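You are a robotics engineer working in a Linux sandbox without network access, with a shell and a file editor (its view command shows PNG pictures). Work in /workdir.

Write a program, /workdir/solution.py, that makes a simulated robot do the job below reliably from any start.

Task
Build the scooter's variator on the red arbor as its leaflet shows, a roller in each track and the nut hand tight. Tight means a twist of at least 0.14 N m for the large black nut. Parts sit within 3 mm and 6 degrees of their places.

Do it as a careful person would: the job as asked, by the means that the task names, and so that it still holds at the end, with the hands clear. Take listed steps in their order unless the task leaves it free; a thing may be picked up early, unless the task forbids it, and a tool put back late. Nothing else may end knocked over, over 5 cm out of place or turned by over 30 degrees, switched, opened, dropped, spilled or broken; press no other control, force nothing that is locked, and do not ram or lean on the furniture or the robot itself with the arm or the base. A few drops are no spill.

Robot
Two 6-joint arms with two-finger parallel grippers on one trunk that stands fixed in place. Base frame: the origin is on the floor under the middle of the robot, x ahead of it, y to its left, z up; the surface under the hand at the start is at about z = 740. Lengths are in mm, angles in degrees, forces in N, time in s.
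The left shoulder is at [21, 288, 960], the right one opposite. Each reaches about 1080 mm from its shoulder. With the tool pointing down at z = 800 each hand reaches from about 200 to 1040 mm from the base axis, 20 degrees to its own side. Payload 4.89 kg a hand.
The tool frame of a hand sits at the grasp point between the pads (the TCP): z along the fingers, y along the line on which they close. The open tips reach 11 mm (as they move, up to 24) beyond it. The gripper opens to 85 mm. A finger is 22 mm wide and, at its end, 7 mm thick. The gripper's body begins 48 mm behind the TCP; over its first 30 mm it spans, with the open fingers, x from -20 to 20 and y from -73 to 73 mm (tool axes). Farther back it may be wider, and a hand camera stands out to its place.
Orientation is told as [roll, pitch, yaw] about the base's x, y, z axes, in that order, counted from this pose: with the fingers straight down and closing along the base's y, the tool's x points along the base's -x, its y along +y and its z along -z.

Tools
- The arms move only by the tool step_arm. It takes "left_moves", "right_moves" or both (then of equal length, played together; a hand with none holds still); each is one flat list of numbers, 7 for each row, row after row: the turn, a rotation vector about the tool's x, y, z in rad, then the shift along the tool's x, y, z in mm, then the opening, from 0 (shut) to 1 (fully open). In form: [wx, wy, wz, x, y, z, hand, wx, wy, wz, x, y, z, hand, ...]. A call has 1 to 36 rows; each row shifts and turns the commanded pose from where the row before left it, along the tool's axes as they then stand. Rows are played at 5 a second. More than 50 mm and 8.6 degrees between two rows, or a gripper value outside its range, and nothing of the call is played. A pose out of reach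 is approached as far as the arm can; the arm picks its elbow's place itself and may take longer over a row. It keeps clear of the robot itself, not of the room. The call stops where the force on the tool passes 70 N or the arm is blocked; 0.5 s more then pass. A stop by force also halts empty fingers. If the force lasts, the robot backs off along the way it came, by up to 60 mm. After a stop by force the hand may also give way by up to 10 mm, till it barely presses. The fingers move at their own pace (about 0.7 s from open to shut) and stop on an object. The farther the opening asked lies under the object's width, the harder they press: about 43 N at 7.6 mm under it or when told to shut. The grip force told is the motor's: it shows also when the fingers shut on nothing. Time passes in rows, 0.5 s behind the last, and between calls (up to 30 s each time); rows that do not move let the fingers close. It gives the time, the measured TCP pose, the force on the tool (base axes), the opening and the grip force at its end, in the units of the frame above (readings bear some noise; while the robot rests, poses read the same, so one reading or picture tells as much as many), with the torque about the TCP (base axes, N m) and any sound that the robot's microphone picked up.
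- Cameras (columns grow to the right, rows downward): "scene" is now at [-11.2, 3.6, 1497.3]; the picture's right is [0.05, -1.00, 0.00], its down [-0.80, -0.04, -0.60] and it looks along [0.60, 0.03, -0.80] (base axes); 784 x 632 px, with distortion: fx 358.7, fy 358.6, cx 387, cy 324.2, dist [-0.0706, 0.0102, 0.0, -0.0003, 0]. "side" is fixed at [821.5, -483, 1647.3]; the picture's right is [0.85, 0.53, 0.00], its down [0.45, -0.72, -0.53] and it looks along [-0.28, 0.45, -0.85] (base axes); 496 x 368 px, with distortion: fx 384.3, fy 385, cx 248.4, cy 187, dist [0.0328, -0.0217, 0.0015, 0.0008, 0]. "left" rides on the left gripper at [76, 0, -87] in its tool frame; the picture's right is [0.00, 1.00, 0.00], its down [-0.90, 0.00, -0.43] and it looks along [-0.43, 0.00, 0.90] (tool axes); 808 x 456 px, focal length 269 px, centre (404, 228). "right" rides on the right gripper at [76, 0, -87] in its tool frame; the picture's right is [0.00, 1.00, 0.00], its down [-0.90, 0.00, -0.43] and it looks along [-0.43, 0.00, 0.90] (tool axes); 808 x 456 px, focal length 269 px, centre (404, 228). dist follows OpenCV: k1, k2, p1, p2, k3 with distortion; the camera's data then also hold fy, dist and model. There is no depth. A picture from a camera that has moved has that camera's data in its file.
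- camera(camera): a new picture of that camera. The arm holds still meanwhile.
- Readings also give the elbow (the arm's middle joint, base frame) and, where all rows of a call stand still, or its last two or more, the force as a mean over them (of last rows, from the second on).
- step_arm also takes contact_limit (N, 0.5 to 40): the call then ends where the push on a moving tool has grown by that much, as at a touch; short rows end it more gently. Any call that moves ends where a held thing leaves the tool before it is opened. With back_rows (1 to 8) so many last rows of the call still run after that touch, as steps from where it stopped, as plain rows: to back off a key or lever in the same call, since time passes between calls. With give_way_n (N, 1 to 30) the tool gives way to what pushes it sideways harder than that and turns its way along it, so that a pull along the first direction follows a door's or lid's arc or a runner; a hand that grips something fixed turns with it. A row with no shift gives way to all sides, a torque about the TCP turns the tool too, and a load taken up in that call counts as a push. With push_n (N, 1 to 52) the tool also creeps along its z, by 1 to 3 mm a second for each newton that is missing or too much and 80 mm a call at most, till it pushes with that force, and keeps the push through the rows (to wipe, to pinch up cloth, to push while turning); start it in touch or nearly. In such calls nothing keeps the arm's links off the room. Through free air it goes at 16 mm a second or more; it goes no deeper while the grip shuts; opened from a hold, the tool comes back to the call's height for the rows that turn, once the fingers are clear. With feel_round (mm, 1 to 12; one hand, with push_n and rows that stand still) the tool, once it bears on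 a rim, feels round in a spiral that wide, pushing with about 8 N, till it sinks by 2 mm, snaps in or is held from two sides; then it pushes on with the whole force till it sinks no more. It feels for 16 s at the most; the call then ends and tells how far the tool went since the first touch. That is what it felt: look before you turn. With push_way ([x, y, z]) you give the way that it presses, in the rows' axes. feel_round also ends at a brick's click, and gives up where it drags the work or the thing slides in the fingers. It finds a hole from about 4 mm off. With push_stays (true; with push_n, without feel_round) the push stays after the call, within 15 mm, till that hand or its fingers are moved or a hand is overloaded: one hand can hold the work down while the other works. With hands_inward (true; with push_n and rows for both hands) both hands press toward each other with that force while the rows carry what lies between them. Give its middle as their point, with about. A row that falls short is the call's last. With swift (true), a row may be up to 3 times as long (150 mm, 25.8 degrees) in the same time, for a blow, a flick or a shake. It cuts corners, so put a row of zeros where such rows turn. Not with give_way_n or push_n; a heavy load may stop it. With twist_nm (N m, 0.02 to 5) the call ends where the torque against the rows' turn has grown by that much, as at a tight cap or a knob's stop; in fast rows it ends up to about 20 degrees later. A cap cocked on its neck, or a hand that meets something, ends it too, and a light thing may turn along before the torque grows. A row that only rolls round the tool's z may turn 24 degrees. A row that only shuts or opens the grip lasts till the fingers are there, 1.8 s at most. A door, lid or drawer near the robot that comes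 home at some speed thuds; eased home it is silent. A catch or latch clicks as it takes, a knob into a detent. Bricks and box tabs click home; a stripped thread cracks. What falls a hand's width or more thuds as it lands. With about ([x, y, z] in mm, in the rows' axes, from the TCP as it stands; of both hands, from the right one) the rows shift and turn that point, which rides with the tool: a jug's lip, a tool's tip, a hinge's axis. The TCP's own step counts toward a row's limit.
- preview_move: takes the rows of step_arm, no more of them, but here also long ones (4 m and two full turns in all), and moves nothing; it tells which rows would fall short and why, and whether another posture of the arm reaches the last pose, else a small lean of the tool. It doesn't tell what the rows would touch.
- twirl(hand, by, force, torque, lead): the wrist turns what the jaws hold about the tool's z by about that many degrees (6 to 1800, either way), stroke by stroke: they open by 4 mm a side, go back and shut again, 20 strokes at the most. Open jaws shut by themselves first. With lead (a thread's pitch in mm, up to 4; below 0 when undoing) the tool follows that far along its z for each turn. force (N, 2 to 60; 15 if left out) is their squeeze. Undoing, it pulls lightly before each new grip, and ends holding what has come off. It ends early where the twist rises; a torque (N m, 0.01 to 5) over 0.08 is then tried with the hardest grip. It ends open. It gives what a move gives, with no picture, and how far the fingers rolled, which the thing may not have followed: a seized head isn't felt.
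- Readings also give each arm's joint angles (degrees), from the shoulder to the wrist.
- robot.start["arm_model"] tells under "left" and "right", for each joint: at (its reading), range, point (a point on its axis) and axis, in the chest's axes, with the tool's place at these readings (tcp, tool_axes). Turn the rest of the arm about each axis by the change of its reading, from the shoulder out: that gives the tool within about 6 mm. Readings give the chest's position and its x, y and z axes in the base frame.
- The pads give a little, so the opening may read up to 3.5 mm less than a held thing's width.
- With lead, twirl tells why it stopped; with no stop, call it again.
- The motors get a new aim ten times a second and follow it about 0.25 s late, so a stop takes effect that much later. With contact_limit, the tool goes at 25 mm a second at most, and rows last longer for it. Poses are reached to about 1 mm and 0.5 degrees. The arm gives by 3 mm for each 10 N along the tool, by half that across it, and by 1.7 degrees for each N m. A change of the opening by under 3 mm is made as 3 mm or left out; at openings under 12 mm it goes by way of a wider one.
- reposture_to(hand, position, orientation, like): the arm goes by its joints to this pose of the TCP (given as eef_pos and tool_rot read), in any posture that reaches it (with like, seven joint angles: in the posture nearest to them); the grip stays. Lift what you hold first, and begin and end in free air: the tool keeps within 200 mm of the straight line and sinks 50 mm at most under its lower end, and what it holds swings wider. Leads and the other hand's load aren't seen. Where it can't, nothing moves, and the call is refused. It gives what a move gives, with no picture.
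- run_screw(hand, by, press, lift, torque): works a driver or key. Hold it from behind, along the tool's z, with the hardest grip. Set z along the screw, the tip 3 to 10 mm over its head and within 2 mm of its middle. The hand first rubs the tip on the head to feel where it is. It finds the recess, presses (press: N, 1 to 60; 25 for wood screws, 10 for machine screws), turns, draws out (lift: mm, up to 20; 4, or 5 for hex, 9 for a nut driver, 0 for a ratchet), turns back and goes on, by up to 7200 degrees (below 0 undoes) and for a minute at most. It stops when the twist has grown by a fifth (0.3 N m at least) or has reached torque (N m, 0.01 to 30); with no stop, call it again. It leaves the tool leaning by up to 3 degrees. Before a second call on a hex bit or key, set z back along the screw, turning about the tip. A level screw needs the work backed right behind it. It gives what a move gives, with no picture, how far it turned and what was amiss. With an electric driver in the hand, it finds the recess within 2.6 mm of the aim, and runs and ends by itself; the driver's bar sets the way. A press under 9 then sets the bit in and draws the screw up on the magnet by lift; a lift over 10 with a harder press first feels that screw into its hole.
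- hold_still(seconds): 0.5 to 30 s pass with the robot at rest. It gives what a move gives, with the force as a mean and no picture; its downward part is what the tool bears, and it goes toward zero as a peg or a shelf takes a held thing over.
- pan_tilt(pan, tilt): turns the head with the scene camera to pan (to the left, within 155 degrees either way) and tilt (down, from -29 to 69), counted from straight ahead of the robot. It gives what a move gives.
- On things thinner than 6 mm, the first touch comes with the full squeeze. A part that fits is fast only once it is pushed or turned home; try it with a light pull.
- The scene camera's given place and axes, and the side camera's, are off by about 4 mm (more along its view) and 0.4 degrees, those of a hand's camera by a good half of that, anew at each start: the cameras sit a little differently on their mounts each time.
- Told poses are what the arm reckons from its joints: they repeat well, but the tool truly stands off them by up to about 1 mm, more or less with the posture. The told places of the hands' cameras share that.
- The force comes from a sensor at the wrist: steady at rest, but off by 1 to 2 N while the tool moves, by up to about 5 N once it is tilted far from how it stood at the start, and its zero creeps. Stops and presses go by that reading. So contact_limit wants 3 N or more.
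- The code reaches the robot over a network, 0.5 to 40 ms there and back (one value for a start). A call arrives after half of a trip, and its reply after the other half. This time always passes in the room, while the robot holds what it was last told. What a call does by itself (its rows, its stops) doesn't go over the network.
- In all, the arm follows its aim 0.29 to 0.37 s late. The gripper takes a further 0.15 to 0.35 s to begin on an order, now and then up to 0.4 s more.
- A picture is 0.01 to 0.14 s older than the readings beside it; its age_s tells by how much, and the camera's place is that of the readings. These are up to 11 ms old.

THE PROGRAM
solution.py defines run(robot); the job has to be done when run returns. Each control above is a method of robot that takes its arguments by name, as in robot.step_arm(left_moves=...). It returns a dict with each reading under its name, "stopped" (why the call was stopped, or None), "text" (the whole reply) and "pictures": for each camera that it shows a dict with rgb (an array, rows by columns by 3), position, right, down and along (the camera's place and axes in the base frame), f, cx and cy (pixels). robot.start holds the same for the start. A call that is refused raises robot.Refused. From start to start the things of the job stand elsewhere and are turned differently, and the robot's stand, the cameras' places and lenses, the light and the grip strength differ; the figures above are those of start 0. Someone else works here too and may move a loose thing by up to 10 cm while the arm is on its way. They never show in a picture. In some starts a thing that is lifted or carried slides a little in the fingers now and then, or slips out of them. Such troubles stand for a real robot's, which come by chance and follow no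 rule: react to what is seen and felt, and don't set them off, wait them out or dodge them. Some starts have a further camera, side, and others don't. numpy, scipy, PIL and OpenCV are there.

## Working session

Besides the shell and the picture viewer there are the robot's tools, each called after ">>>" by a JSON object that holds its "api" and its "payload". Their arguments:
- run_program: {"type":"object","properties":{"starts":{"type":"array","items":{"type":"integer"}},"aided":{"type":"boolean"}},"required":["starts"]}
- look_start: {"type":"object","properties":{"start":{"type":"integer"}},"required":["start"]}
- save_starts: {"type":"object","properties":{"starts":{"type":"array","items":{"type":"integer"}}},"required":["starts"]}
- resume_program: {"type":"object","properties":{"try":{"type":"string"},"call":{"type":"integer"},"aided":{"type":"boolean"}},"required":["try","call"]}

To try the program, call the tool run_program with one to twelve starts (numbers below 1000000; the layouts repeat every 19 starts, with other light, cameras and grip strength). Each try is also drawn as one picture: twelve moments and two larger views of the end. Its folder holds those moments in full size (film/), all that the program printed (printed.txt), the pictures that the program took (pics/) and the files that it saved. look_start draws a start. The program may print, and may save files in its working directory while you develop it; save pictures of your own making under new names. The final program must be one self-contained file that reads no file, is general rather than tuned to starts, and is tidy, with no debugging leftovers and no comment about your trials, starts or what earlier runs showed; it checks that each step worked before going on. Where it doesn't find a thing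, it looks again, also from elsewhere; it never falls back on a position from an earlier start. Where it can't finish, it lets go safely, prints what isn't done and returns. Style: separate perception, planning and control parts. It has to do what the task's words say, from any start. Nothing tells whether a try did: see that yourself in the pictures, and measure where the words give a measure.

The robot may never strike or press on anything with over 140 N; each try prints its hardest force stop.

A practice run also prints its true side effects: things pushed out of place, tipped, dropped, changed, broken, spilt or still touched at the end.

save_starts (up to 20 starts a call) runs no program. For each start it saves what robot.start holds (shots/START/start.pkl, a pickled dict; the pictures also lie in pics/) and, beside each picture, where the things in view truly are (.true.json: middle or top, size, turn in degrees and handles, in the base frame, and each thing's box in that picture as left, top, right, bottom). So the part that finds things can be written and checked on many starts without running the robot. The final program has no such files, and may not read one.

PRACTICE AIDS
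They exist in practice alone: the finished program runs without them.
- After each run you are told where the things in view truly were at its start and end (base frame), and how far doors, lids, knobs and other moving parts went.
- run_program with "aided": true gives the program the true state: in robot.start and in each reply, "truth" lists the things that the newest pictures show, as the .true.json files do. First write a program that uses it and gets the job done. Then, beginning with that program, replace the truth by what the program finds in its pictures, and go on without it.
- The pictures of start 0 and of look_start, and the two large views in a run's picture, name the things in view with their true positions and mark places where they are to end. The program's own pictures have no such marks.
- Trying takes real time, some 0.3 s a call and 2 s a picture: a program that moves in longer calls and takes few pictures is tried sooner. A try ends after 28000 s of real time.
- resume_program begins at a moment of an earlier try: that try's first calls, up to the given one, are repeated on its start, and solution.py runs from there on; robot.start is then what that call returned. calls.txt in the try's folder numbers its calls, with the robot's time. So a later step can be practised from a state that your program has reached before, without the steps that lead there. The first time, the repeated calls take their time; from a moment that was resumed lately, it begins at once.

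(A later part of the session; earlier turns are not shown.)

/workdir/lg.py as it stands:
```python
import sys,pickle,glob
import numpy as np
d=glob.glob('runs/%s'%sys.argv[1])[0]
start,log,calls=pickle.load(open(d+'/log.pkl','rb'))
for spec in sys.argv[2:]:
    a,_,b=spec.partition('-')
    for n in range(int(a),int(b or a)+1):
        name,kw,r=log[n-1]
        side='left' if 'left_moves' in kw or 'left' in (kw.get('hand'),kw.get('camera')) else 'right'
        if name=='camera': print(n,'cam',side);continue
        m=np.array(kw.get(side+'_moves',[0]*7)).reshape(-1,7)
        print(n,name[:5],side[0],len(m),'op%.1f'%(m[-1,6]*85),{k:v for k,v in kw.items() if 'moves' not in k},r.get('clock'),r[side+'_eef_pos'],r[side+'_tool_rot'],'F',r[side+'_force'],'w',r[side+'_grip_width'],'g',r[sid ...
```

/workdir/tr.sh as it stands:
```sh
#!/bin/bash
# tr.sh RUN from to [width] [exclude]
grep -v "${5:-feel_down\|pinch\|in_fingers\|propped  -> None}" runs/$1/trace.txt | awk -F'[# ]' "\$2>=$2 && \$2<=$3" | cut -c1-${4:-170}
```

```bash
cd /workdir && cat src/f_hand.py src/a_head.py; cat x_short.py x_drop.py
```

```text
# =============================================================================
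# Control: one hand
# =============================================================================

TOUCHED, SLIPPED = "as much as was asked", "left the tool"
TWIST_REACHED, CAME_OFF = "torque asked for", "come off"


class Setback(Exception):
    """Something did not go as planned; a fresh look and another try may mend it."""


class Miss(Setback):
    """The fingers have not got hold of a part."""


class Fall(Setback):
    """A part has fallen out of the fingers."""


class GiveUp(Exception):
    """The job cannot be finished."""


class Hand:
    """Moves one hand, keeps track of its commanded pose and of what it holds."""

    def __init__(self, robot, side):
        self.robot, self.side, self.reply = robot, side, robot.start
        self.arm = Arm(robot.start, side)
        self.aim = np.zeros(6)
        self.aim = self.pose
        self.opening = self.width
        self.mount, self.wood_hue = np.zeros(6), 0.0
        self.hold, self.held_width, self.first_view = None, 0.0, None

    @property
    def width(self):
        return self.reply[self.side + "_grip_width"]

    @property
    def pose(self):
        roll, pitch, yaw = self.reply[self.side + "_tool_rot"]
        return make_pose(self.reply[self.side + "_eef_pos"], self.aim[3] + wrap(yaw - self.aim[3]), pitch, roll)

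    @property
    def held(self):
        return self.hold.carried_to(self.pose)

    @property
    def grips(self):
        """Whether the fingers press on something as wide as what they are to hold."""
        return self.reply[self.side + "_grip_force"] > 4 and abs(self.width - self.held_width) < 3.5

    def play(self, way, **options):
        """Sends the poses of a way as rows; gives the reason if the call was stopped."""
        rows = []
        for a, b in zip([self.aim, *way], way):
            axes = tool_axes(a)
            rows += [*Rotation.from_matrix(axes.T @ tool_axes(b)).as_rotvec(), *((b - a)[:3] @ axes),
                     min(self.opening / 85, 1.0)]
        self.reply = self.robot.step_arm(**{self.side + "_moves": [float(v) for v in rows]}, **options)
        stop = self.reply["stopped"] or ""
        self.aim = way[-1]
        if stop:
            self.aim = at_height(self.aim, self.pose[2]) if TOUCHED in stop else self.arm.unwound([self.pose])[0]
        return stop

    def settle_aim(self):
        """Takes over where the tool has come to be, as far as that is beyond its usual play."""
        miss, play = self.pose - self.aim, np.array([0.9, 0.9, 0.9, 0.45, 0.45, 0.45])
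        self.aim = self.aim + miss - np.clip(miss, -play, play)

    def follow(self, way, **options):
        """Goes along a way in free air, or up to a touch if one is asked for; makes sure of its load."""
        trail = [self.aim]
        for first in range(0, len(way), 36):
            trail += way[first:first + 36]
            stop = self.play(way[first:first + 36], **options)
            strayed = np.abs(self.pose - self.aim).max() > 8
            if not options:
                self.settle_aim()
            if SLIPPED in stop or (self.hold and not self.grips):
                self.play([self.aim] * 3)
                if self.hold and self.grips:
                    raise Setback("a part has slid in the fingers")
                self.hold = None
                raise Fall("a part has slipped out of the fingers")
            if TOUCHED in stop:
                return
            if stop or strayed:
                self.arm.unreached.append(way[-1])
                self.back_off(trail)
                raise Setback(f"the {self.side} arm did not get there")

    def back_off(self, trail):
        """Feels its way a few rows back."""
        reached = int(np.argmin(np.linalg.norm(np.array(trail) - self.aim, axis=1)))
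        back = [self.aim, *trail[max(reached - 5, 0):max(reached, 1)][::-1]]
        self.play([pose for a, b in zip(back, back[1:]) for pose in straight(a, b, 20)][:36], contact_limit=20)
        self.aim = self.arm.unwound([self.pose])[0]

    def move(self, goal, step=30):
        self.follow(straight(self.aim, goal, step))

    def rise(self, by):
        self.move(shifted(self.aim, by * UP), 15)

    def line_up(self, goal):
        """Moves to a pose and takes out what the finger tips then stand off to the side."""
        self.move(goal)
        for _ in range(2):
            miss = (self.pose[:3] - goal[:3] + 22 * (tool_axes(self.pose) - tool_axes(goal))[:, 2]) * [1, 1, 0]
            if np.abs(miss).max() < 0.55:
                return
            self.aim = shifted(goal, miss)
            self.move(goal)

    def feel_down(self, z, step=3.0, limit=4.5):
        """Sinks to a height or till it touches, making sure of an early touch; tells by how much it fell short."""
        for push, left in ((limit, 0.0), (limit + 2.5, 6.0)):
            if self.aim[2] > z + left:
                self.follow(straight(self.aim, at_height(self.aim, z), step), contact_limit=push)
        return self.pose[2] - z

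    def set_fingers(self, opening):
        self.opening = max(opening, 0.0)
        self.play([self.aim] * 3)

    def pinch(self, width, squeeze, press):
        """Closes the fingers on a thing of a known width, aiming deeper by press; tells whether they hold it."""
        self.held_width = width
        if press:
            self.play([shifted(self.aim, -press * UP)])
        self.set_fingers(width - squeeze)
        held = self.grips
        self.held_width = self.width
        return held

    def let_go(self, slack):
        self.hold = None
        self.set_fingers(self.held_width + slack)

    def look(self):
        self.play([self.aim])
        picture = self.robot.camera(camera=self.side)["pictures"][self.side]
        return View(picture, self.pose, self.width, self.mount, self.wood_hue)

    def twirl(self, by, **options):
        """Turns what lies between the fingers; gives the reason if it stopped early."""
        self.hold = None
        self.reply = self.robot.twirl(hand=self.side, by=by, **options)
        self.aim, self.opening = self.arm.unwound([self.pose])[0], self.width
        return self.reply["stopped"] or ""
"""Builds the scooter's variator on the red arbor, in the order of its leaflet.

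The file has four parts: geometry, perception, planning and control.
Lengths are in mm, angles in degrees and forces in N.  A pose of a hand is the
vector [x, y, z, yaw, pitch, roll]; its yaw is not wrapped, since the wrist
cannot turn all the way round.
"""
from contextlib import suppress
from dataclasses import dataclass, field, replace
from functools import cached_property, lru_cache
from itertools import product

import cv2
import numpy as np
from scipy import ndimage
from scipy.spatial.transform import Rotation

# =============================================================================
# Geometry
# =============================================================================

UP = np.array([0.0, 0.0, 1.0])
TOOL_DOWN = np.diag([-1.0, 1.0, -1.0])
SIDES = ("left", "right")
TABLE = 740.0

CELL, MAP_CORNER, MAP_SIZE = 2.0, np.array([200.0, -760.0]), (480, 760)
MAP = MAP_CORNER + CELL * np.stack(np.indices(MAP_SIZE), axis=-1)


def turn(axes, *angles):
    """Rotation matrix for turns about the named axes (capitals: moving axes)."""
    return Rotation.from_euler(axes, angles if len(angles) > 1 else angles[0], degrees=True).as_matrix()


def unit(v):
    return v / np.maximum(np.linalg.norm(v, axis=-1, keepdims=True), 1e-9)


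def heading(angle):
    a = np.radians(angle)
    return np.stack([np.cos(a), np.sin(a), np.zeros_like(a)], axis=-1)


def bearing(v):
    return np.degrees(np.arctan2(v[..., 1], v[..., 0]))


def slant(v):
    """The angle of a unit vector against the upright."""
    return float(np.degrees(np.arccos(np.clip(v[2], -1, 1))))


def wrap(angle, period=360.0):
    return (angle + period / 2) % period - period / 2


def apart(a, b):
    """Distance of two places, seen from above."""
    return float(np.hypot(a[0] - b[0], a[1] - b[1]))


def cells(points):
    """The map's rows and columns under these points."""
    index = np.clip(np.round((points[..., :2] - MAP_CORNER) / CELL).astype(int), 0, np.array(MAP_SIZE) - 1)
    return index[..., 0], index[..., 1]


def enclosed(corners):
    """The region of the map within a convex figure."""
    spots = np.column_stack(cells(corners)[::-1]).astype(np.int32)
    return cv2.fillConvexPoly(np.zeros(MAP_SIZE, np.uint8), spots, 1).astype(bool)


def depth_within(region):
    """For each cell of a region of the map, how far it lies from the region's border."""
    return CELL * cv2.distanceTransform(region.astype(np.uint8), cv2.DIST_L2, 5)


def widened(heights, by):
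    size = 2 * int(round(by / CELL)) + 1
    return cv2.dilate(heights, cv2.getStructuringElement(cv2.MORPH_ELLIPSE if by < 12 else cv2.MORPH_RECT, (size, size)))


def make_pose(place, yaw=0.0, pitch=0.0, roll=0.0):
    return np.array([*place, yaw, pitch, roll], float)


def tool_axes(pose):
    return Rotation.from_euler("ZYX", pose[..., 3:], degrees=True).as_matrix() @ TOOL_DOWN


def shifted(pose, by):
    return make_pose(pose[:3] + by, *pose[3:])


def at_height(pose, z):
    return make_pose([pose[0], pose[1], z], *pose[3:])


def rolled(pose, by):
    """A pose turned round the line of its fingers."""
    axes = turn("ZYX", *pose[3:]) @ turn("z", by)
    return make_pose(pose[:3], *(pose[3:] + wrap(Rotation.from_matrix(axes).as_euler("ZYX", degrees=True) - pose[3:])))


def tip_reach(width):
    """How far the finger tips reach beyond the TCP at an opening."""
    return float(np.interp(width, [0, 13, 21, 30, 38.5, 48, 59, 72, 85],
                           [23.6, 24.1, 24.1, 23.5, 22.5, 21.1, 18.9, 15.4, 10.8]))


KINDS={s:0 for s in KINDS};KINDS[SHIM]=1
def build(self):
    self.park();self.hand=self.hands['left'];self.find_fixtures()
    for shape in (FACE,SHIM): self.do_step(shape)
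Job.build=build
Job.undone=lambda self:[] if self.stack.parts[SHIM] else ['SHIM']

# ---- development only: lets parts fall on purpose
import random
DROP={'plan':None,'armed':False}
KINDS={FACE:.5,SHIM:0,SLEEVE:.4,CUP:.5,ROLLER:.22,PLATE:.5,SLIDE:.3,GEAR:.5,WASHER:.5,NUT:.6}
_put_in=Job.put_in
def put_in(self):
    if DROP['plan'] is None:
        DROP['rng']=random.Random(str(self.hand.robot.start['left_eef_pos'])+SALT);DROP['plan']={}
    s=self.hand.hold.shape
    if DROP['plan'].get(s,0)<min(2,LEAFLET[s].count) and DROP['rng'].random()<KINDS[s]:
        DROP['plan'][s]=DROP['plan'].get(s,0)+1;DROP['armed']=True
    return _put_in(self)
Job.put_in=put_in
_play=Hand.play
def play(self,way,**o):
    if not DROP['armed']: return _play(self,way,**o)
    DROP['armed']=False
    k=DROP['rng'].randrange(0,max(sum(apart(p,way[-1])>35 for p in way),1));way=(list(way)+[way[-1]]*3)[:min(k+4,36)];rows=[]
    for i,(a,b) in enumerate(zip([self.aim,*way],way)):
        axes=tool_axes(a)
        rows+=[*Rotation.from_matrix(axes.T@tool_axes(b)).as_rotvec(),*((b-a)[:3]@axes),(self.opening if i<k else self.held_width+4)/85]
    self.reply=self.robot.step_arm(**{self.side+'_moves':[float(v) for v in rows]});self.aim=way[-1]
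    self.opening,op=self.held_width+4,self.opening;_play(self,[self.aim]*2);self.opening=op
    note('DROP',self.hold.shape.name,k,show(self.pose));print('drop',self.hold.shape.name.split()[-1],end='; ')
    return 'left the tool'
Hand.play=play
SALT='b'
```

```bash
cd /workdir && for s in 106 111 115 117 101 113; do echo == $s; grep -n "SETBACK\|STOP\|DROP\|sliding_way" runs/032_start$s/trace.txt | grep -v "grown\|touch" | cut -c1-260 | head -20; done
```

```text
== 106
40:#227 DROP copper shim 1 [721.7, -117.6, 864.6, 5.4, -0.2, 0.0]
41:#228 SETBACK a part has slipped out of the fingers
53:#318 SETBACK the fingers did not get hold of the copper shim
62:#346   sliding_way  -> [[[349.2, -185.5, 740.0]] [317.4, -189.0, 740.0] [-1.0, -0.1, 0.0]] 
79:#406 SETBACK the fingers did not get hold of the copper shim
86:#426 SETBACK the fingers did not get hold of the copper shim
89:#430   STOP stopped in row 5 (right hand): the force on the tool passed its limit at 77 N (the readings are from after the
90:#431   STOP stopped in row 3 (right hand): the force on the tool passed its limit at 70 N (the readings are from after the
91:#431 SETBACK the right arm did not get there
93:#438   sliding_way  -> [[[349.2, -185.5, 740.0]] [317.4, -189.0, 740.0] [-1.0, -0.1, 0.0]] 
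96:#444 SETBACK the right arm did not get there
98:#451   sliding_way  -> [[[349.2, -185.5, 740.0]] [317.4, -189.0, 740.0] [-1.0, -0.1, 0.0]] 
101:#457 SETBACK the right arm did not get there
103:#464   sliding_way  -> [[[349.2, -185.5, 740.0]] [317.4, -189.0, 740.0] [-1.0, -0.1, 0.0]] 
106:#468   STOP stopped in row 4 (right hand): the force on the tool passed its limit at 70 N (the readings are from after the
107:#469 SETBACK the right arm did not get there
110:#476 SETBACK the copper shim is not where it was
== 111
24:#170   STOP stopped in row 4 (left hand): the held thing left the tool; the commanded pose is now the measured one
25:#171 SETBACK a part has slipped out of the fingers
48:#297 DROP copper shim 14 [622.9, -56.5, 917.8, 20.6, 0.0, -0.1]
49:#298 SETBACK a part has slipped out of the fingers
59:#384   sliding_way  -> [[[511.4, -117.5, 740.0] [272.4, -117.5, 740.0]] [240.4, -117.9, 740.0] [-1.0, -0.0, 0.0]] 
67:#410 SETBACK the copper shim is not where it was
71:#462   sliding_way  -> [[[271.8, -120.5, 740.0]] [239.8, -120.8, 740.0] [-1.0, -0.0, 0.0]] 
88:#520 SETBACK the fingers did not get hold of the copper shim
95:#540 SETBACK the fingers did not get hold of the copper shim
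98:#546 SETBACK the right arm did not get there
100:#553   sliding_way  -> [[[271.8, -120.5, 740.0]] [239.8, -120.8, 740.0] [-1.0, -0.0, 0.0]] 
103:#559 SETBACK the right arm did not get there
105:#566   sliding_way  -> [[[271.8, -120.5, 740.0]] [239.8, -120.8, 740.0] [-1.0, -0.0, 0.0]] 
108:#570   STOP stopped in row 3 (right hand): the force on the tool passed its limit at 70 N (the readings are from after the
109:#571 SETBACK the right arm did not get there
111:#578   sliding_way  -> [[[271.8, -120.5, 740.0]] [239.8, -120.8, 740.0] [-1.0, -0.0, 0.0]] 
114:#582   STOP stopped in row 4 (right hand): the force on the tool passed its limit at 70 N (the readings are from after the
115:#583 SETBACK the right arm did not get there
118:#590 SETBACK the copper shim is not where it was
== 115
39:#219 DROP copper shim 9 [679.4, -131.4, 874.8, 17.5, 0.0, -0.4]
40:#220 SETBACK a part has slipped out of the fingers
50:#306   sliding_way  -> [[[547.0, -147.8, 740.0] [531.8, -118.0, 740.0] [292.8, -118.0, 740.0]] [260.8, -117.0, 740.0] [-1.0, 0.0, 0.0]] 
61:#346 SETBACK the copper shim is not where it was
67:#407   sliding_way  -> [[[292.9, -114.6, 740.0]] [260.9, -113.8, 740.0] [-1.0, 0.0, 0.0]] 
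80:#449 SETBACK the right arm did not get there
82:#456   sliding_way  -> [[] [260.9, -113.8, 740.0] [-1.0, 0.0, 0.0]] 
96:#498 SETBACK the fingers did not get hold of the copper shim
103:#520 SETBACK the fingers did not get hold of the copper shim
110:#540 SETBACK the fingers did not get hold of the copper shim
117:#560 SETBACK the fingers did not get hold of the copper shim
124:#581 SETBACK the fingers did not get hold of the copper shim
131:#601 SETBACK the fingers did not get hold of the copper shim
138:#621 SETBACK the fingers did not get hold of the copper shim
145:#641 SETBACK the fingers did not get hold of the copper shim
146:#641 SETBACK the copper shim could not be taken at the edge
148:#648   sliding_way  -> [[[292.9, -114.6, 740.0]] [260.9, -113.8, 740.0] [-1.0, 0.0, 0.0]] 
151:#654 SETBACK the right arm did not get there
153:#661   sliding_way  -> [[[292.9, -114.6, 740.0]] [260.9, -113.8, 740.0] [-1.0, 0.0, 0.0]] 
156:#667 SETBACK the right arm did not get there
== 117
33:#203 DROP copper shim 16 [614.2, -61.7, 921.1, 27.1, 0.0, -0.1]
34:#204 SETBACK a part has slipped out of the fingers
50:#314   sliding_way  -> [[[518.0, -156.6, 740.0] [279.2, -148.2, 740.0]] [247.4, -151.8, 740.0] [-1.0, -0.1, 0.0]] 
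70:#383 SETBACK the fingers did not get hold of the copper shim
73:#389 SETBACK the right arm did not get there
75:#396   sliding_way  -> [[[279.2, -148.2, 740.0]] [247.4, -151.8, 740.0] [-1.0, -0.1, 0.0]] 
78:#402 SETBACK the right arm did not get there
80:#409   sliding_way  -> [[[280.3, -158.2, 740.0]] [248.5, -161.8, 740.0] [-1.0, -0.1, 0.0]] 
83:#415 SETBACK the right arm did not get there
85:#422   sliding_way  -> [[[280.3, -158.2, 740.0]] [248.5, -161.8, 740.0] [-1.0, -0.1, 0.0]] 
88:#426   STOP stopped in row 4 (right hand): the force on the tool passed its limit at 73 N (the readings are from after the
89:#427 SETBACK the right arm did not get there
91:#434   sliding_way  -> [[[280.3, -158.2, 740.0]] [248.5, -161.8, 740.0] [-1.0, -0.1, 0.0]] 
94:#438   STOP stopped in row 4 (right hand): the force on the tool passed its limit at 70 N (the readings are from after the
95:#439 SETBACK the right arm did not get there
98:#446 SETBACK the copper shim is not where it was
== 101
38:#218 DROP copper shim 8 [633.3, -46.7, 865.2, 22.5, 0.1, -0.2]
39:#219 SETBACK a part has slipped out of the fingers
51:#314   sliding_way  -> [[[665.7, -63.9, 740.0] [665.7, 14.6, 740.0] [758.5, 26.0, 740.0] [762.6, 265.0, 740.0] [762.6, 504.0, 740.0]] [762.6, 536.0, 740.0] [0.0, 1.0, -0.0]] 
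65:#370 SETBACK the copper shim is not where it was
69:#427   sliding_way  -> [[[757.3, 262.7, 740.0] [757.3, 500.2, 740.0]] [757.9, 532.2, 740.0] [0.0, 1.0, -0.0]] 
77:#454 SETBACK the copper shim is not where it was
81:#507   sliding_way  -> [[[761.5, 497.5, 740.0]] [762.2, 529.5, 740.0] [0.0, 1.0, -0.0]] 
86:#519 SETBACK the copper shim is not where it was
90:#572   sliding_way  -> [[[664.7, 503.9, 740.0]] [665.1, 535.9, 740.0] [0.0, 1.0, -0.0]] 
107:#627 SETBACK the fingers did not get hold of the copper shim
114:#649 SETBACK the fingers did not get hold of the copper shim
121:#669 SETBACK the fingers did not get hold of the copper shim
128:#689 SETBACK the fingers did not get hold of the copper shim
135:#709 SETBACK the fingers did not get hold of the copper shim
142:#731 SETBACK the fingers did not get hold of the copper shim
== 113
31:#201 DROP copper shim 8 [721.5, -4.3, 866.3, -21.8, 0.0, 0.1]
32:#202 SETBACK a part has slipped out of the fingers
42:#287   sliding_way  -> [[[572.5, -32.0, 740.0] [333.5, -36.2, 740.0]] [301.6, -38.1, 740.0] [-1.0, -0.1, 0.0]] 
```

```bash
cd /workdir && ./tr.sh 032_start106 340 480 220 zzzz; python3 lg.py 032_start106 420-446 | cut -c1-260
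```

```text
#346   examine [[473.7, -182.8, 745.2]] -> <shim [471.6, -183.6, 739.6] y-2.7 l0.1 s0.78> 
#346   sliding_way  -> [[[349.2, -185.5, 740.0]] [317.4, -189.0, 740.0] [-1.0, -0.1, 0.0]] 
#346 slide [<shim [471.6, -183.6, 739.6] y13.9 l0.1 s0.78> [349.2, -185.5, 740.0]]
#349   feel_down [760.6] -> 5.2 [471.3, -184.3, 765.8, 20.1, -0.1, 0.0] F[0.2, -0.2, 0.4] w0.0
#358   examine [[349.2, -185.5, 739.6]] -> <shim [353.7, -186.2, 739.4] y-1.7 l0.1 s0.75 ~pper shim[-0.3, 0.8, -1.6] y-27 t180> 
#364   feel_down [757.3] -> 0.1 [305.2, -190.3, 757.4, 6.7, 0.0, -0.1] F[-0.1, -0.3, 0.0] w40.3
#369   feel_down [757.3] -> 4.9 [314.0, -189.4, 762.2, 6.7, 0.0, -0.1] F[0.3, -0.1, -0.3] w40.3
#374   feel_down [757.3] -> 5.1 [309.9, -189.8, 762.4, 6.7, 0.0, -0.1] F[0.0, 0.1, -0.2] w40.3
#377   feel_down [757.3] -> 5.2 [308.0, -189.9, 762.5, 6.7, 0.0, -0.1] F[0.2, -0.3, -0.3] w40.3
#380   feel_down [757.3] -> 5.0 [307.3, -190.0, 762.3, 6.7, 0.0, -0.1] F[0.3, -0.1, -0.4] w40.3
#383   feel_down [757.3] -> 5.0 [306.3, -189.9, 762.3, 6.7, 0.0, -0.1] F[0.2, 0.3, -0.2] w40.3
#384   feel_for_edge  -> [right [304.9, -190.4, 759.3, 6.3, 0.0, 0.0]] 
#384 slide [<shim [353.7, -186.2, 739.4] y100.8 l0.1 s0.75 ~pper shim[-0.3, 0.8, -1.6] y-27 t180> [318.8, -188.8, 740.0]]
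#388   feel_down [760.6] -> 5.2 [354.4, -186.5, 765.8, 10.3, -0.1, -0.1] F[0.1, 0.0, -0.2] w0.0
#397   examine [[318.8, -188.8, 739.4]] -> <shim [320.9, -188.7, 740.2] y-3.4 l0.0 s0.76 ~pper shim[-0.1, 0.3, -0.8] y-3 t180> 
#397 pick [{r [304.9, -190.4, 759.3, 6.3, 0.0] w29/40 c0.0 f0}]
#403   feel_down [759.3] -> -0.2 [304.9, -190.4, 759.1, 6.3, -0.2, 0.1] F[0.4, -0.2, -0.7] w39.7
#404   pinch [28.6] -> False (28.6, 5.5, 0.0) w23.9 g0.6 F[0.3, -0.1, -0.1]
#406 SETBACK the fingers did not get hold of the copper shim
#406 slide [<shim [320.9, -188.7, 740.2] y74.9 l0.0 s0.76 ~pper shim[-0.1, 0.3, -0.8] y-3 t180> [318.8, -188.8, 740.0]]
#409   feel_down [760.6] -> 5.1 [320.4, -189.5, 765.7, 10.1, -0.2, 0.1] F[-0.2, 0.2, -0.1] w0.0
#418   examine [[318.8, -188.8, 740.2]] -> <shim [322.8, -186.8, 740.0] y-2.7 l0.1 s0.76 ~pper shim[-0.2, 0.2, -1.0] y23 t180> 
#418 pick [{r [304.9, -190.4, 759.3, 6.3, 0.0] w29/40 c0.0 f0}]
#423   feel_down [759.3] -> -0.2 [304.6, -190.7, 759.1, 6.4, -0.2, 0.0] F[-0.2, 0.0, 0.1] w40.3
#424   pinch [28.6] -> False (28.6, 5.5, 0.0) w23.6 g0.1 F[-0.1, -0.1, -0.3]
#426 SETBACK the fingers did not get hold of the copper shim
#426 slide [<shim [322.8, -186.8, 740.0] y102.2 l0.1 s0.76 ~pper shim[-0.2, 0.2, -1.0] y23 t180> [318.8, -188.8, 740.0]]
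#429   feel_down [760.6] -> 5.2 [322.7, -187.0, 765.8, 10.2, -0.1, 0.0] F[0.2, -0.3, -0.1] w0.0
#430   STOP stopped in row 5 (right hand): the force on the tool passed its limit at 77 N (the readings are from after the
#431   STOP stopped in row 3 (right hand): the force on the tool passed its limit at 70 N (the readings are from after the
#431 SETBACK the right arm did not get there
#438   examine [[322.8, -186.8, 740.0]] -> <shim [321.6, -189.5, 740.2] y-2.0 l0.1 s0.74 ~pper shim[-0.4, -0.5, -0.8] y26 t180> 
#438   sliding_way  -> [[[349.2, -185.5, 740.0]] [317.4, -189.0, 740.0] [-1.0, -0.1, 0.0]] 
#438 slide [<shim [321.6, -189.5, 740.2] y82.7 l0.1 s0.74 ~pper shim[-0.4, -0.5, -0.8] y26 t180> [349.2, -185.5, 740.0]]
#441   feel_down [760.6] -> 5.7 [321.8, -189.8, 766.3, 9.9, 0.1, 0.1] F[-0.1, 0.0, -0.8] w0.0
#444 SETBACK the right arm did not get there
#451   examine [[321.6, -189.5, 740.2]] -> <shim [320.9, -189.5, 740.2] y2.2 l0.1 s0.77 ~pper shim[-0.1, -0.5, -0.8] y26 t180> 
#451   sliding_way  -> [[[349.2, -185.5, 740.0]] [317.4, -189.0, 740.0] [-1.0, -0.1, 0.0]] 
#451 slide [<shim [320.9, -189.5, 740.2] y80.5 l0.1 s0.77 ~pper shim[-0.1, -0.5, -0.8] y26 t180> [349.2, -185.5, 740.0]]
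#454   feel_down [760.6] -> 5.3 [320.6, -189.2, 765.9, -19.8, -0.2, -0.1] F[0.0, 0.2, 0.1] w0.0
#457 SETBACK the right arm did not get there
#464   examine [[320.9, -189.5, 740.2]] -> <shim [319.4, -189.8, 740.1] y2.1 l0.1 s0.77 ~pper shim[-0.6, 0.2, -0.9] y26 t180> 
#464   sliding_way  -> [[[349.2, -185.5, 740.0]] [317.4, -189.0, 740.0] [-1.0, -0.1, 0.0]] 
#464 slide [<shim [319.4, -189.8, 740.1] y63.4 l0.1 s0.77 ~pper shim[-0.6, 0.2, -0.9] y26 t180> [349.2, -185.5, 740.0]]
#467   feel_down [760.6] -> 5.1 [319.2, -189.2, 765.7, 69.9, -0.2, -0.1] F[0.2, 0.1, -0.2] w0.0
#468   STOP stopped in row 4 (right hand): the force on the tool passed its limit at 70 N (the readings are from after the
#469 SETBACK the right arm did not get there
#476   propped  -> None 
#476   examine [[319.4, -189.8, 740.1]] -> None 
#476 SETBACK the copper shim is not where it was
#476 survey_table []
420 step_ r 1 op40.0 {} 673.5 [305.1, -190.1, 801.2] [0.0, -0.2, 6.4] F [0.1, 0.1, -0.3] w 40.3 g 0.0  
421 cam right
422 step_ r 1 op40.0 {} 674.4 [305.1, -190.1, 801.2] [0.0, -0.2, 6.4] F [0.2, 0.1, -0.1] w 40.3 g 0.1  
423 step_ r 15 op40.0 {'contact_limit': 4.5} 678.1 [304.6, -190.7, 759.1] [0.0, -0.2, 6.4] F [-0.2, 0.0, 0.1] w 40.3 g 0.1  
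424 step_ r 3 op23.1 {} 679.8 [304.6, -190.7, 759.2] [0.1, -0.2, 6.4] F [-0.1, -0.1, -0.3] w 23.6 g 0.1  
425 step_ r 3 op40.0 {} 681.7 [304.6, -190.7, 759.2] [0.1, -0.2, 6.4] F [-0.3, 0.1, -0.1] w 40.3 g 0.0  
426 step_ r 3 op40.0 {} 683.0 [304.8, -190.8, 799.1] [0.1, -0.2, 6.4] F [0.3, 0.2, -1.1] w 40.3 g 0.1  
427 step_ r 3 op0.0 {} 685.1 [322.7, -187.6, 780.3] [0.0, -0.1, 10.2] F [0.0, -0.1, -0.2] w 0.0 g 17.8  
428 step_ r 3 op0.0 {} 686.4 [322.6, -187.6, 780.5] [0.0, -0.1, 10.2] F [0.1, -0.2, -0.2] w 0.0 g 17.2  
429 step_ r 14 op0.0 {'contact_limit': 3} 689.5 [322.7, -187.0, 765.8] [0.0, -0.1, 10.2] F [0.2, -0.3, -0.1] w 0.0 g 17.9 stopped in row 13 (right hand): the force on the tool changed by as much as was asked; the 
430 step_ r 5 op0.0 {'contact_limit': 20} 691.1 [319.5, -188.7, 765.7] [0.2, 0.0, 28.2] F [-0.1, 0.1, 3.1] w 0.0 g 15.7 stopped in row 5 (right hand): the force on the tool passed its limit at 77 N (the reading 
431 step_ r 4 op0.0 {'contact_limit': 20} 692.2 [320.0, -188.4, 765.8] [0.1, -0.2, 25.2] F [-0.1, 0.1, -0.2] w 0.0 g 17.3 stopped in row 3 (right hand): the force on the tool passed its limit at 70 N (the reading 
432 step_ r 1 op0.0 {} 693.1 [319.8, -188.8, 806.2] [0.1, -0.4, 25.2] F [0.1, 0.2, -0.8] w 0.0 g 17.7  
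433 step_ r 7 op85.0 {} 695.2 [323.2, -187.4, 806.6] [0.0, 0.2, -0.2] F [0.0, -0.2, -0.2] w 85.2 g 0.0  
434 step_ r 1 op85.0 {} 696.1 [323.2, -187.4, 806.6] [0.0, 0.2, -0.1] F [0.1, -0.4, -0.5] w 85.2 g 0.1  
435 cam right
436 step_ r 14 op85.0 {} 699.6 [323.3, -187.4, 806.7] [0.2, 0.1, 89.9] F [-0.1, -0.1, -0.2] w 85.2 g 0.3  
437 step_ r 1 op85.0 {} 700.5 [323.3, -187.4, 806.7] [0.1, 0.1, 89.8] F [-0.1, -0.2, -0.4] w 85.2 g 0.0  
438 cam right
439 step_ r 12 op0.0 {} 705.3 [322.1, -189.9, 781.0] [0.0, 0.1, 9.9] F [0.1, -0.2, -0.4] w 0.0 g 19.2  
440 step_ r 3 op0.0 {} 706.6 [321.9, -190.0, 781.1] [0.1, 0.1, 9.9] F [0.1, -0.3, -0.2] w 0.0 g 19.5  
441 step_ r 14 op0.0 {'contact_limit': 3} 709.8 [321.8, -189.8, 766.3] [0.1, 0.1, 9.9] F [-0.1, 0.0, -0.8] w 0.0 g 19.4 stopped in row 13 (right hand): the force on the tool changed by as much as was asked; the 
442 step_ r 5 op0.0 {'contact_limit': 20} 711.1 [323.9, -189.4, 765.7] [0.0, 0.1, 9.9] F [-0.8, -1.2, 4.5] w 0.0 g 14.7 stopped in row 3 (right hand): the force on the tool changed by as much as was asked; the  
443 step_ r 2 op0.0 {} 712.2 [323.4, -189.8, 788.7] [0.1, 0.1, 9.9] F [0.1, 0.0, -0.7] w 0.0 g 19.3  
444 step_ r 3 op0.0 {'contact_limit': 20} 714.5 [348.7, -186.4, 765.2] [0.1, 0.2, 9.9] F [-0.3, -0.3, -0.4] w 0.0 g 19.3  
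445 step_ r 1 op0.0 {} 715.4 [348.5, -186.4, 805.2] [0.1, 0.1, 9.9] F [-0.2, 0.1, -0.8] w 0.0 g 19.5  
446 step_ r 5 op85.0 {} 717.1 [321.2, -189.4, 805.5] [0.1, -0.4, -15.1] F [0.0, 0.0, -0.4] w 85.2 g 0.0  
```

```bash
cd /workdir && cat lg.py lj.py pv.py rl.py; ls runs/032_start106 runs/032_start106/film
```

```text
import sys,pickle,glob
import numpy as np
d=glob.glob('runs/%s'%sys.argv[1])[0]
start,log,calls=pickle.load(open(d+'/log.pkl','rb'))
for spec in sys.argv[2:]:
    a,_,b=spec.partition('-')
    for n in range(int(a),int(b or a)+1):
        name,kw,r=log[n-1]
        side='left' if 'left_moves' in kw or 'left' in (kw.get('hand'),kw.get('camera')) else 'right'
        if name=='camera': print(n,'cam',side);continue
        m=np.array(kw.get(side+'_moves',[0]*7)).reshape(-1,7)
        print(n,name[:5],side[0],len(m),'op%.1f'%(m[-1,6]*85),{k:v for k,v in kw.items() if 'moves' not in k},r.get('clock'),r[side+'_eef_pos'],r[side+'_tool_rot'],'F',r[side+'_force'],'w',r[side+'_grip_width'],'g',r[side+'_grip_force'],(r.get('stopped') or '')[:90],r.get('sound',''))
import sys,pickle,glob
import numpy as np
d=glob.glob('runs/%s'%sys.argv[1])[0]
start,log,calls=pickle.load(open(d+'/log.pkl','rb'))
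for spec in sys.argv[2:]:
    a,_,b=spec.partition('-')
    for n in range(int(a),int(b or a)+1):
        name,kw,r=log[n-1]
        side='left' if 'left_moves' in kw or 'left' in (kw.get('hand'),kw.get('camera')) else 'right'
        if name=='camera':continue
        m=np.array(kw.get(side+'_moves',[0]*7)).reshape(-1,7)
        if len(m)==1 and abs(m[0,:6]).max()<1e-6: continue
        print(n,side[0],len(m),r[side+'_eef_pos'],r[side+'_tool_rot'],'F',r[side+'_force'],'J',r[side+'_joint angles'],'E',r[side+'_elbow'],(r.get('stopped') or '')[:160])
# pv.py RUN:n[:x,y,z] ...  crops of the pictures at (or before) call n
from rl import *
ims=[];Rs={}
W=int(os.environ.get('W',300))
for a in sys.argv[1:]:
    r,n,*p=a.split(':');n=int(n);R=Rs.setdefault(r,Run(r))
    while R.log[n-1][0]!='camera': n-=1
    side=R.log[n-1][1]['camera'];pic=dict(R.log[n-1][2]['pictures'][side]);pic['rgb']=R.rgb(n,side)
    q=R.log[n-2][2];pose=make_pose(q[side+'_eef_pos'],*q[side+'_tool_rot'][::-1])
    v=View(pic,pose,q[side+'_grip_width'])
    c=eval(p[0]) if p else (404,228)
    ims.append(draw(v,[],c,W,W,max(1,round(450/W)) if W<=225 else 1.5,'%s #%d y%d'%(r[-4:],n,pose[3])))
write(ims,int(os.environ.get('N',3)))
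# offline access to a recorded run:  R=Run('019_start1'); R.call(n) -> (name,args,kw,result); R.view(n)
from dev import *
import os
M=use()
SH={v.name:v for v in vars(M).values() if isinstance(v,M.Shape)}
class Run:
    def __init__(s,run):
        s.dir=glob.glob('runs/%s*'%run)[0] if not os.path.isdir('runs/'+run) else 'runs/'+run
        s.start,s.log,s.calls=pickle.load(open(s.dir+'/log.pkl','rb'));s.cache={}
    def truth(s,n):
        while s.log[n-1][0]!='camera': n-=1
        return s.log[n-1][2].get('truth') or []
    def rgb(s,n,side):
        fs=sorted((f for f in glob.glob(s.dir+'/pics/*.png') if '/000_' not in f),key=lambda f:int(f.split('/')[-1].split('_')[0]))
        f=fs[sum(c[0]=='camera' for c in s.log[:n])-1];assert side in f
        return cv2.imread(f)[...,::-1]
    def un(s,x):
        if isinstance(x,tuple) and x and isinstance(x[0],str):
            if x[0]=='#view':
                _,n,side,pose,w,mount,hue=x
                if n not in s.cache:
                    if len(s.cache)>24: s.cache.clear()
                    p=dict(s.log[n-1][2]['pictures'][side]);p['rgb']=s.rgb(n,side);s.cache[n]=v=M.View(p,pose,w,mount,hue);v.n=n;v.side=side
                return s.cache[n]
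            if x[0]=='#thing': return M.Thing(SH[x[1]],*x[2:])
            if x[0]=='#shape': return SH[x[1]]
            if x[0]=='#stack':
                st=M.Stack(dict(zip(M.SIDES,s.un(x[1]))))
                for t in s.un(x[2]): st.parts[t.shape].append(t)
                return st
        if isinstance(x,list): return [s.un(y) for y in x]
        return x
    def get(s,c): return c[1],s.un(c[2]),{k:s.un(v) for k,v in c[3].items()},s.un(c[4])
    def call(s,n,name=None): return s.get(min((c for c in s.calls if name in(None,c[1])),key=lambda c:abs(c[0]-n)))
    def each(s,name): 
        for c in s.calls:
            if c[1]==name: yield (c[0],*s.get(c)[1:])
def near_truth(R,n,p):
    t=min(R.truth(n) or [None],key=lambda t:t and np.linalg.norm(t['centre']-p));return t
runs/032_start106:
calls.txt
film
film.png
log.pkl
pics
printed.txt
solution.py
trace.txt

runs/032_start106/film:
00_0s.png
01_35s.png
02_90s.png
03_136s.png
04_195s.png
05_284s.png
06_454s.png
07_625s.png
08_816s.png
09_956s.png
10_1119s.png
11_1288s.png
```

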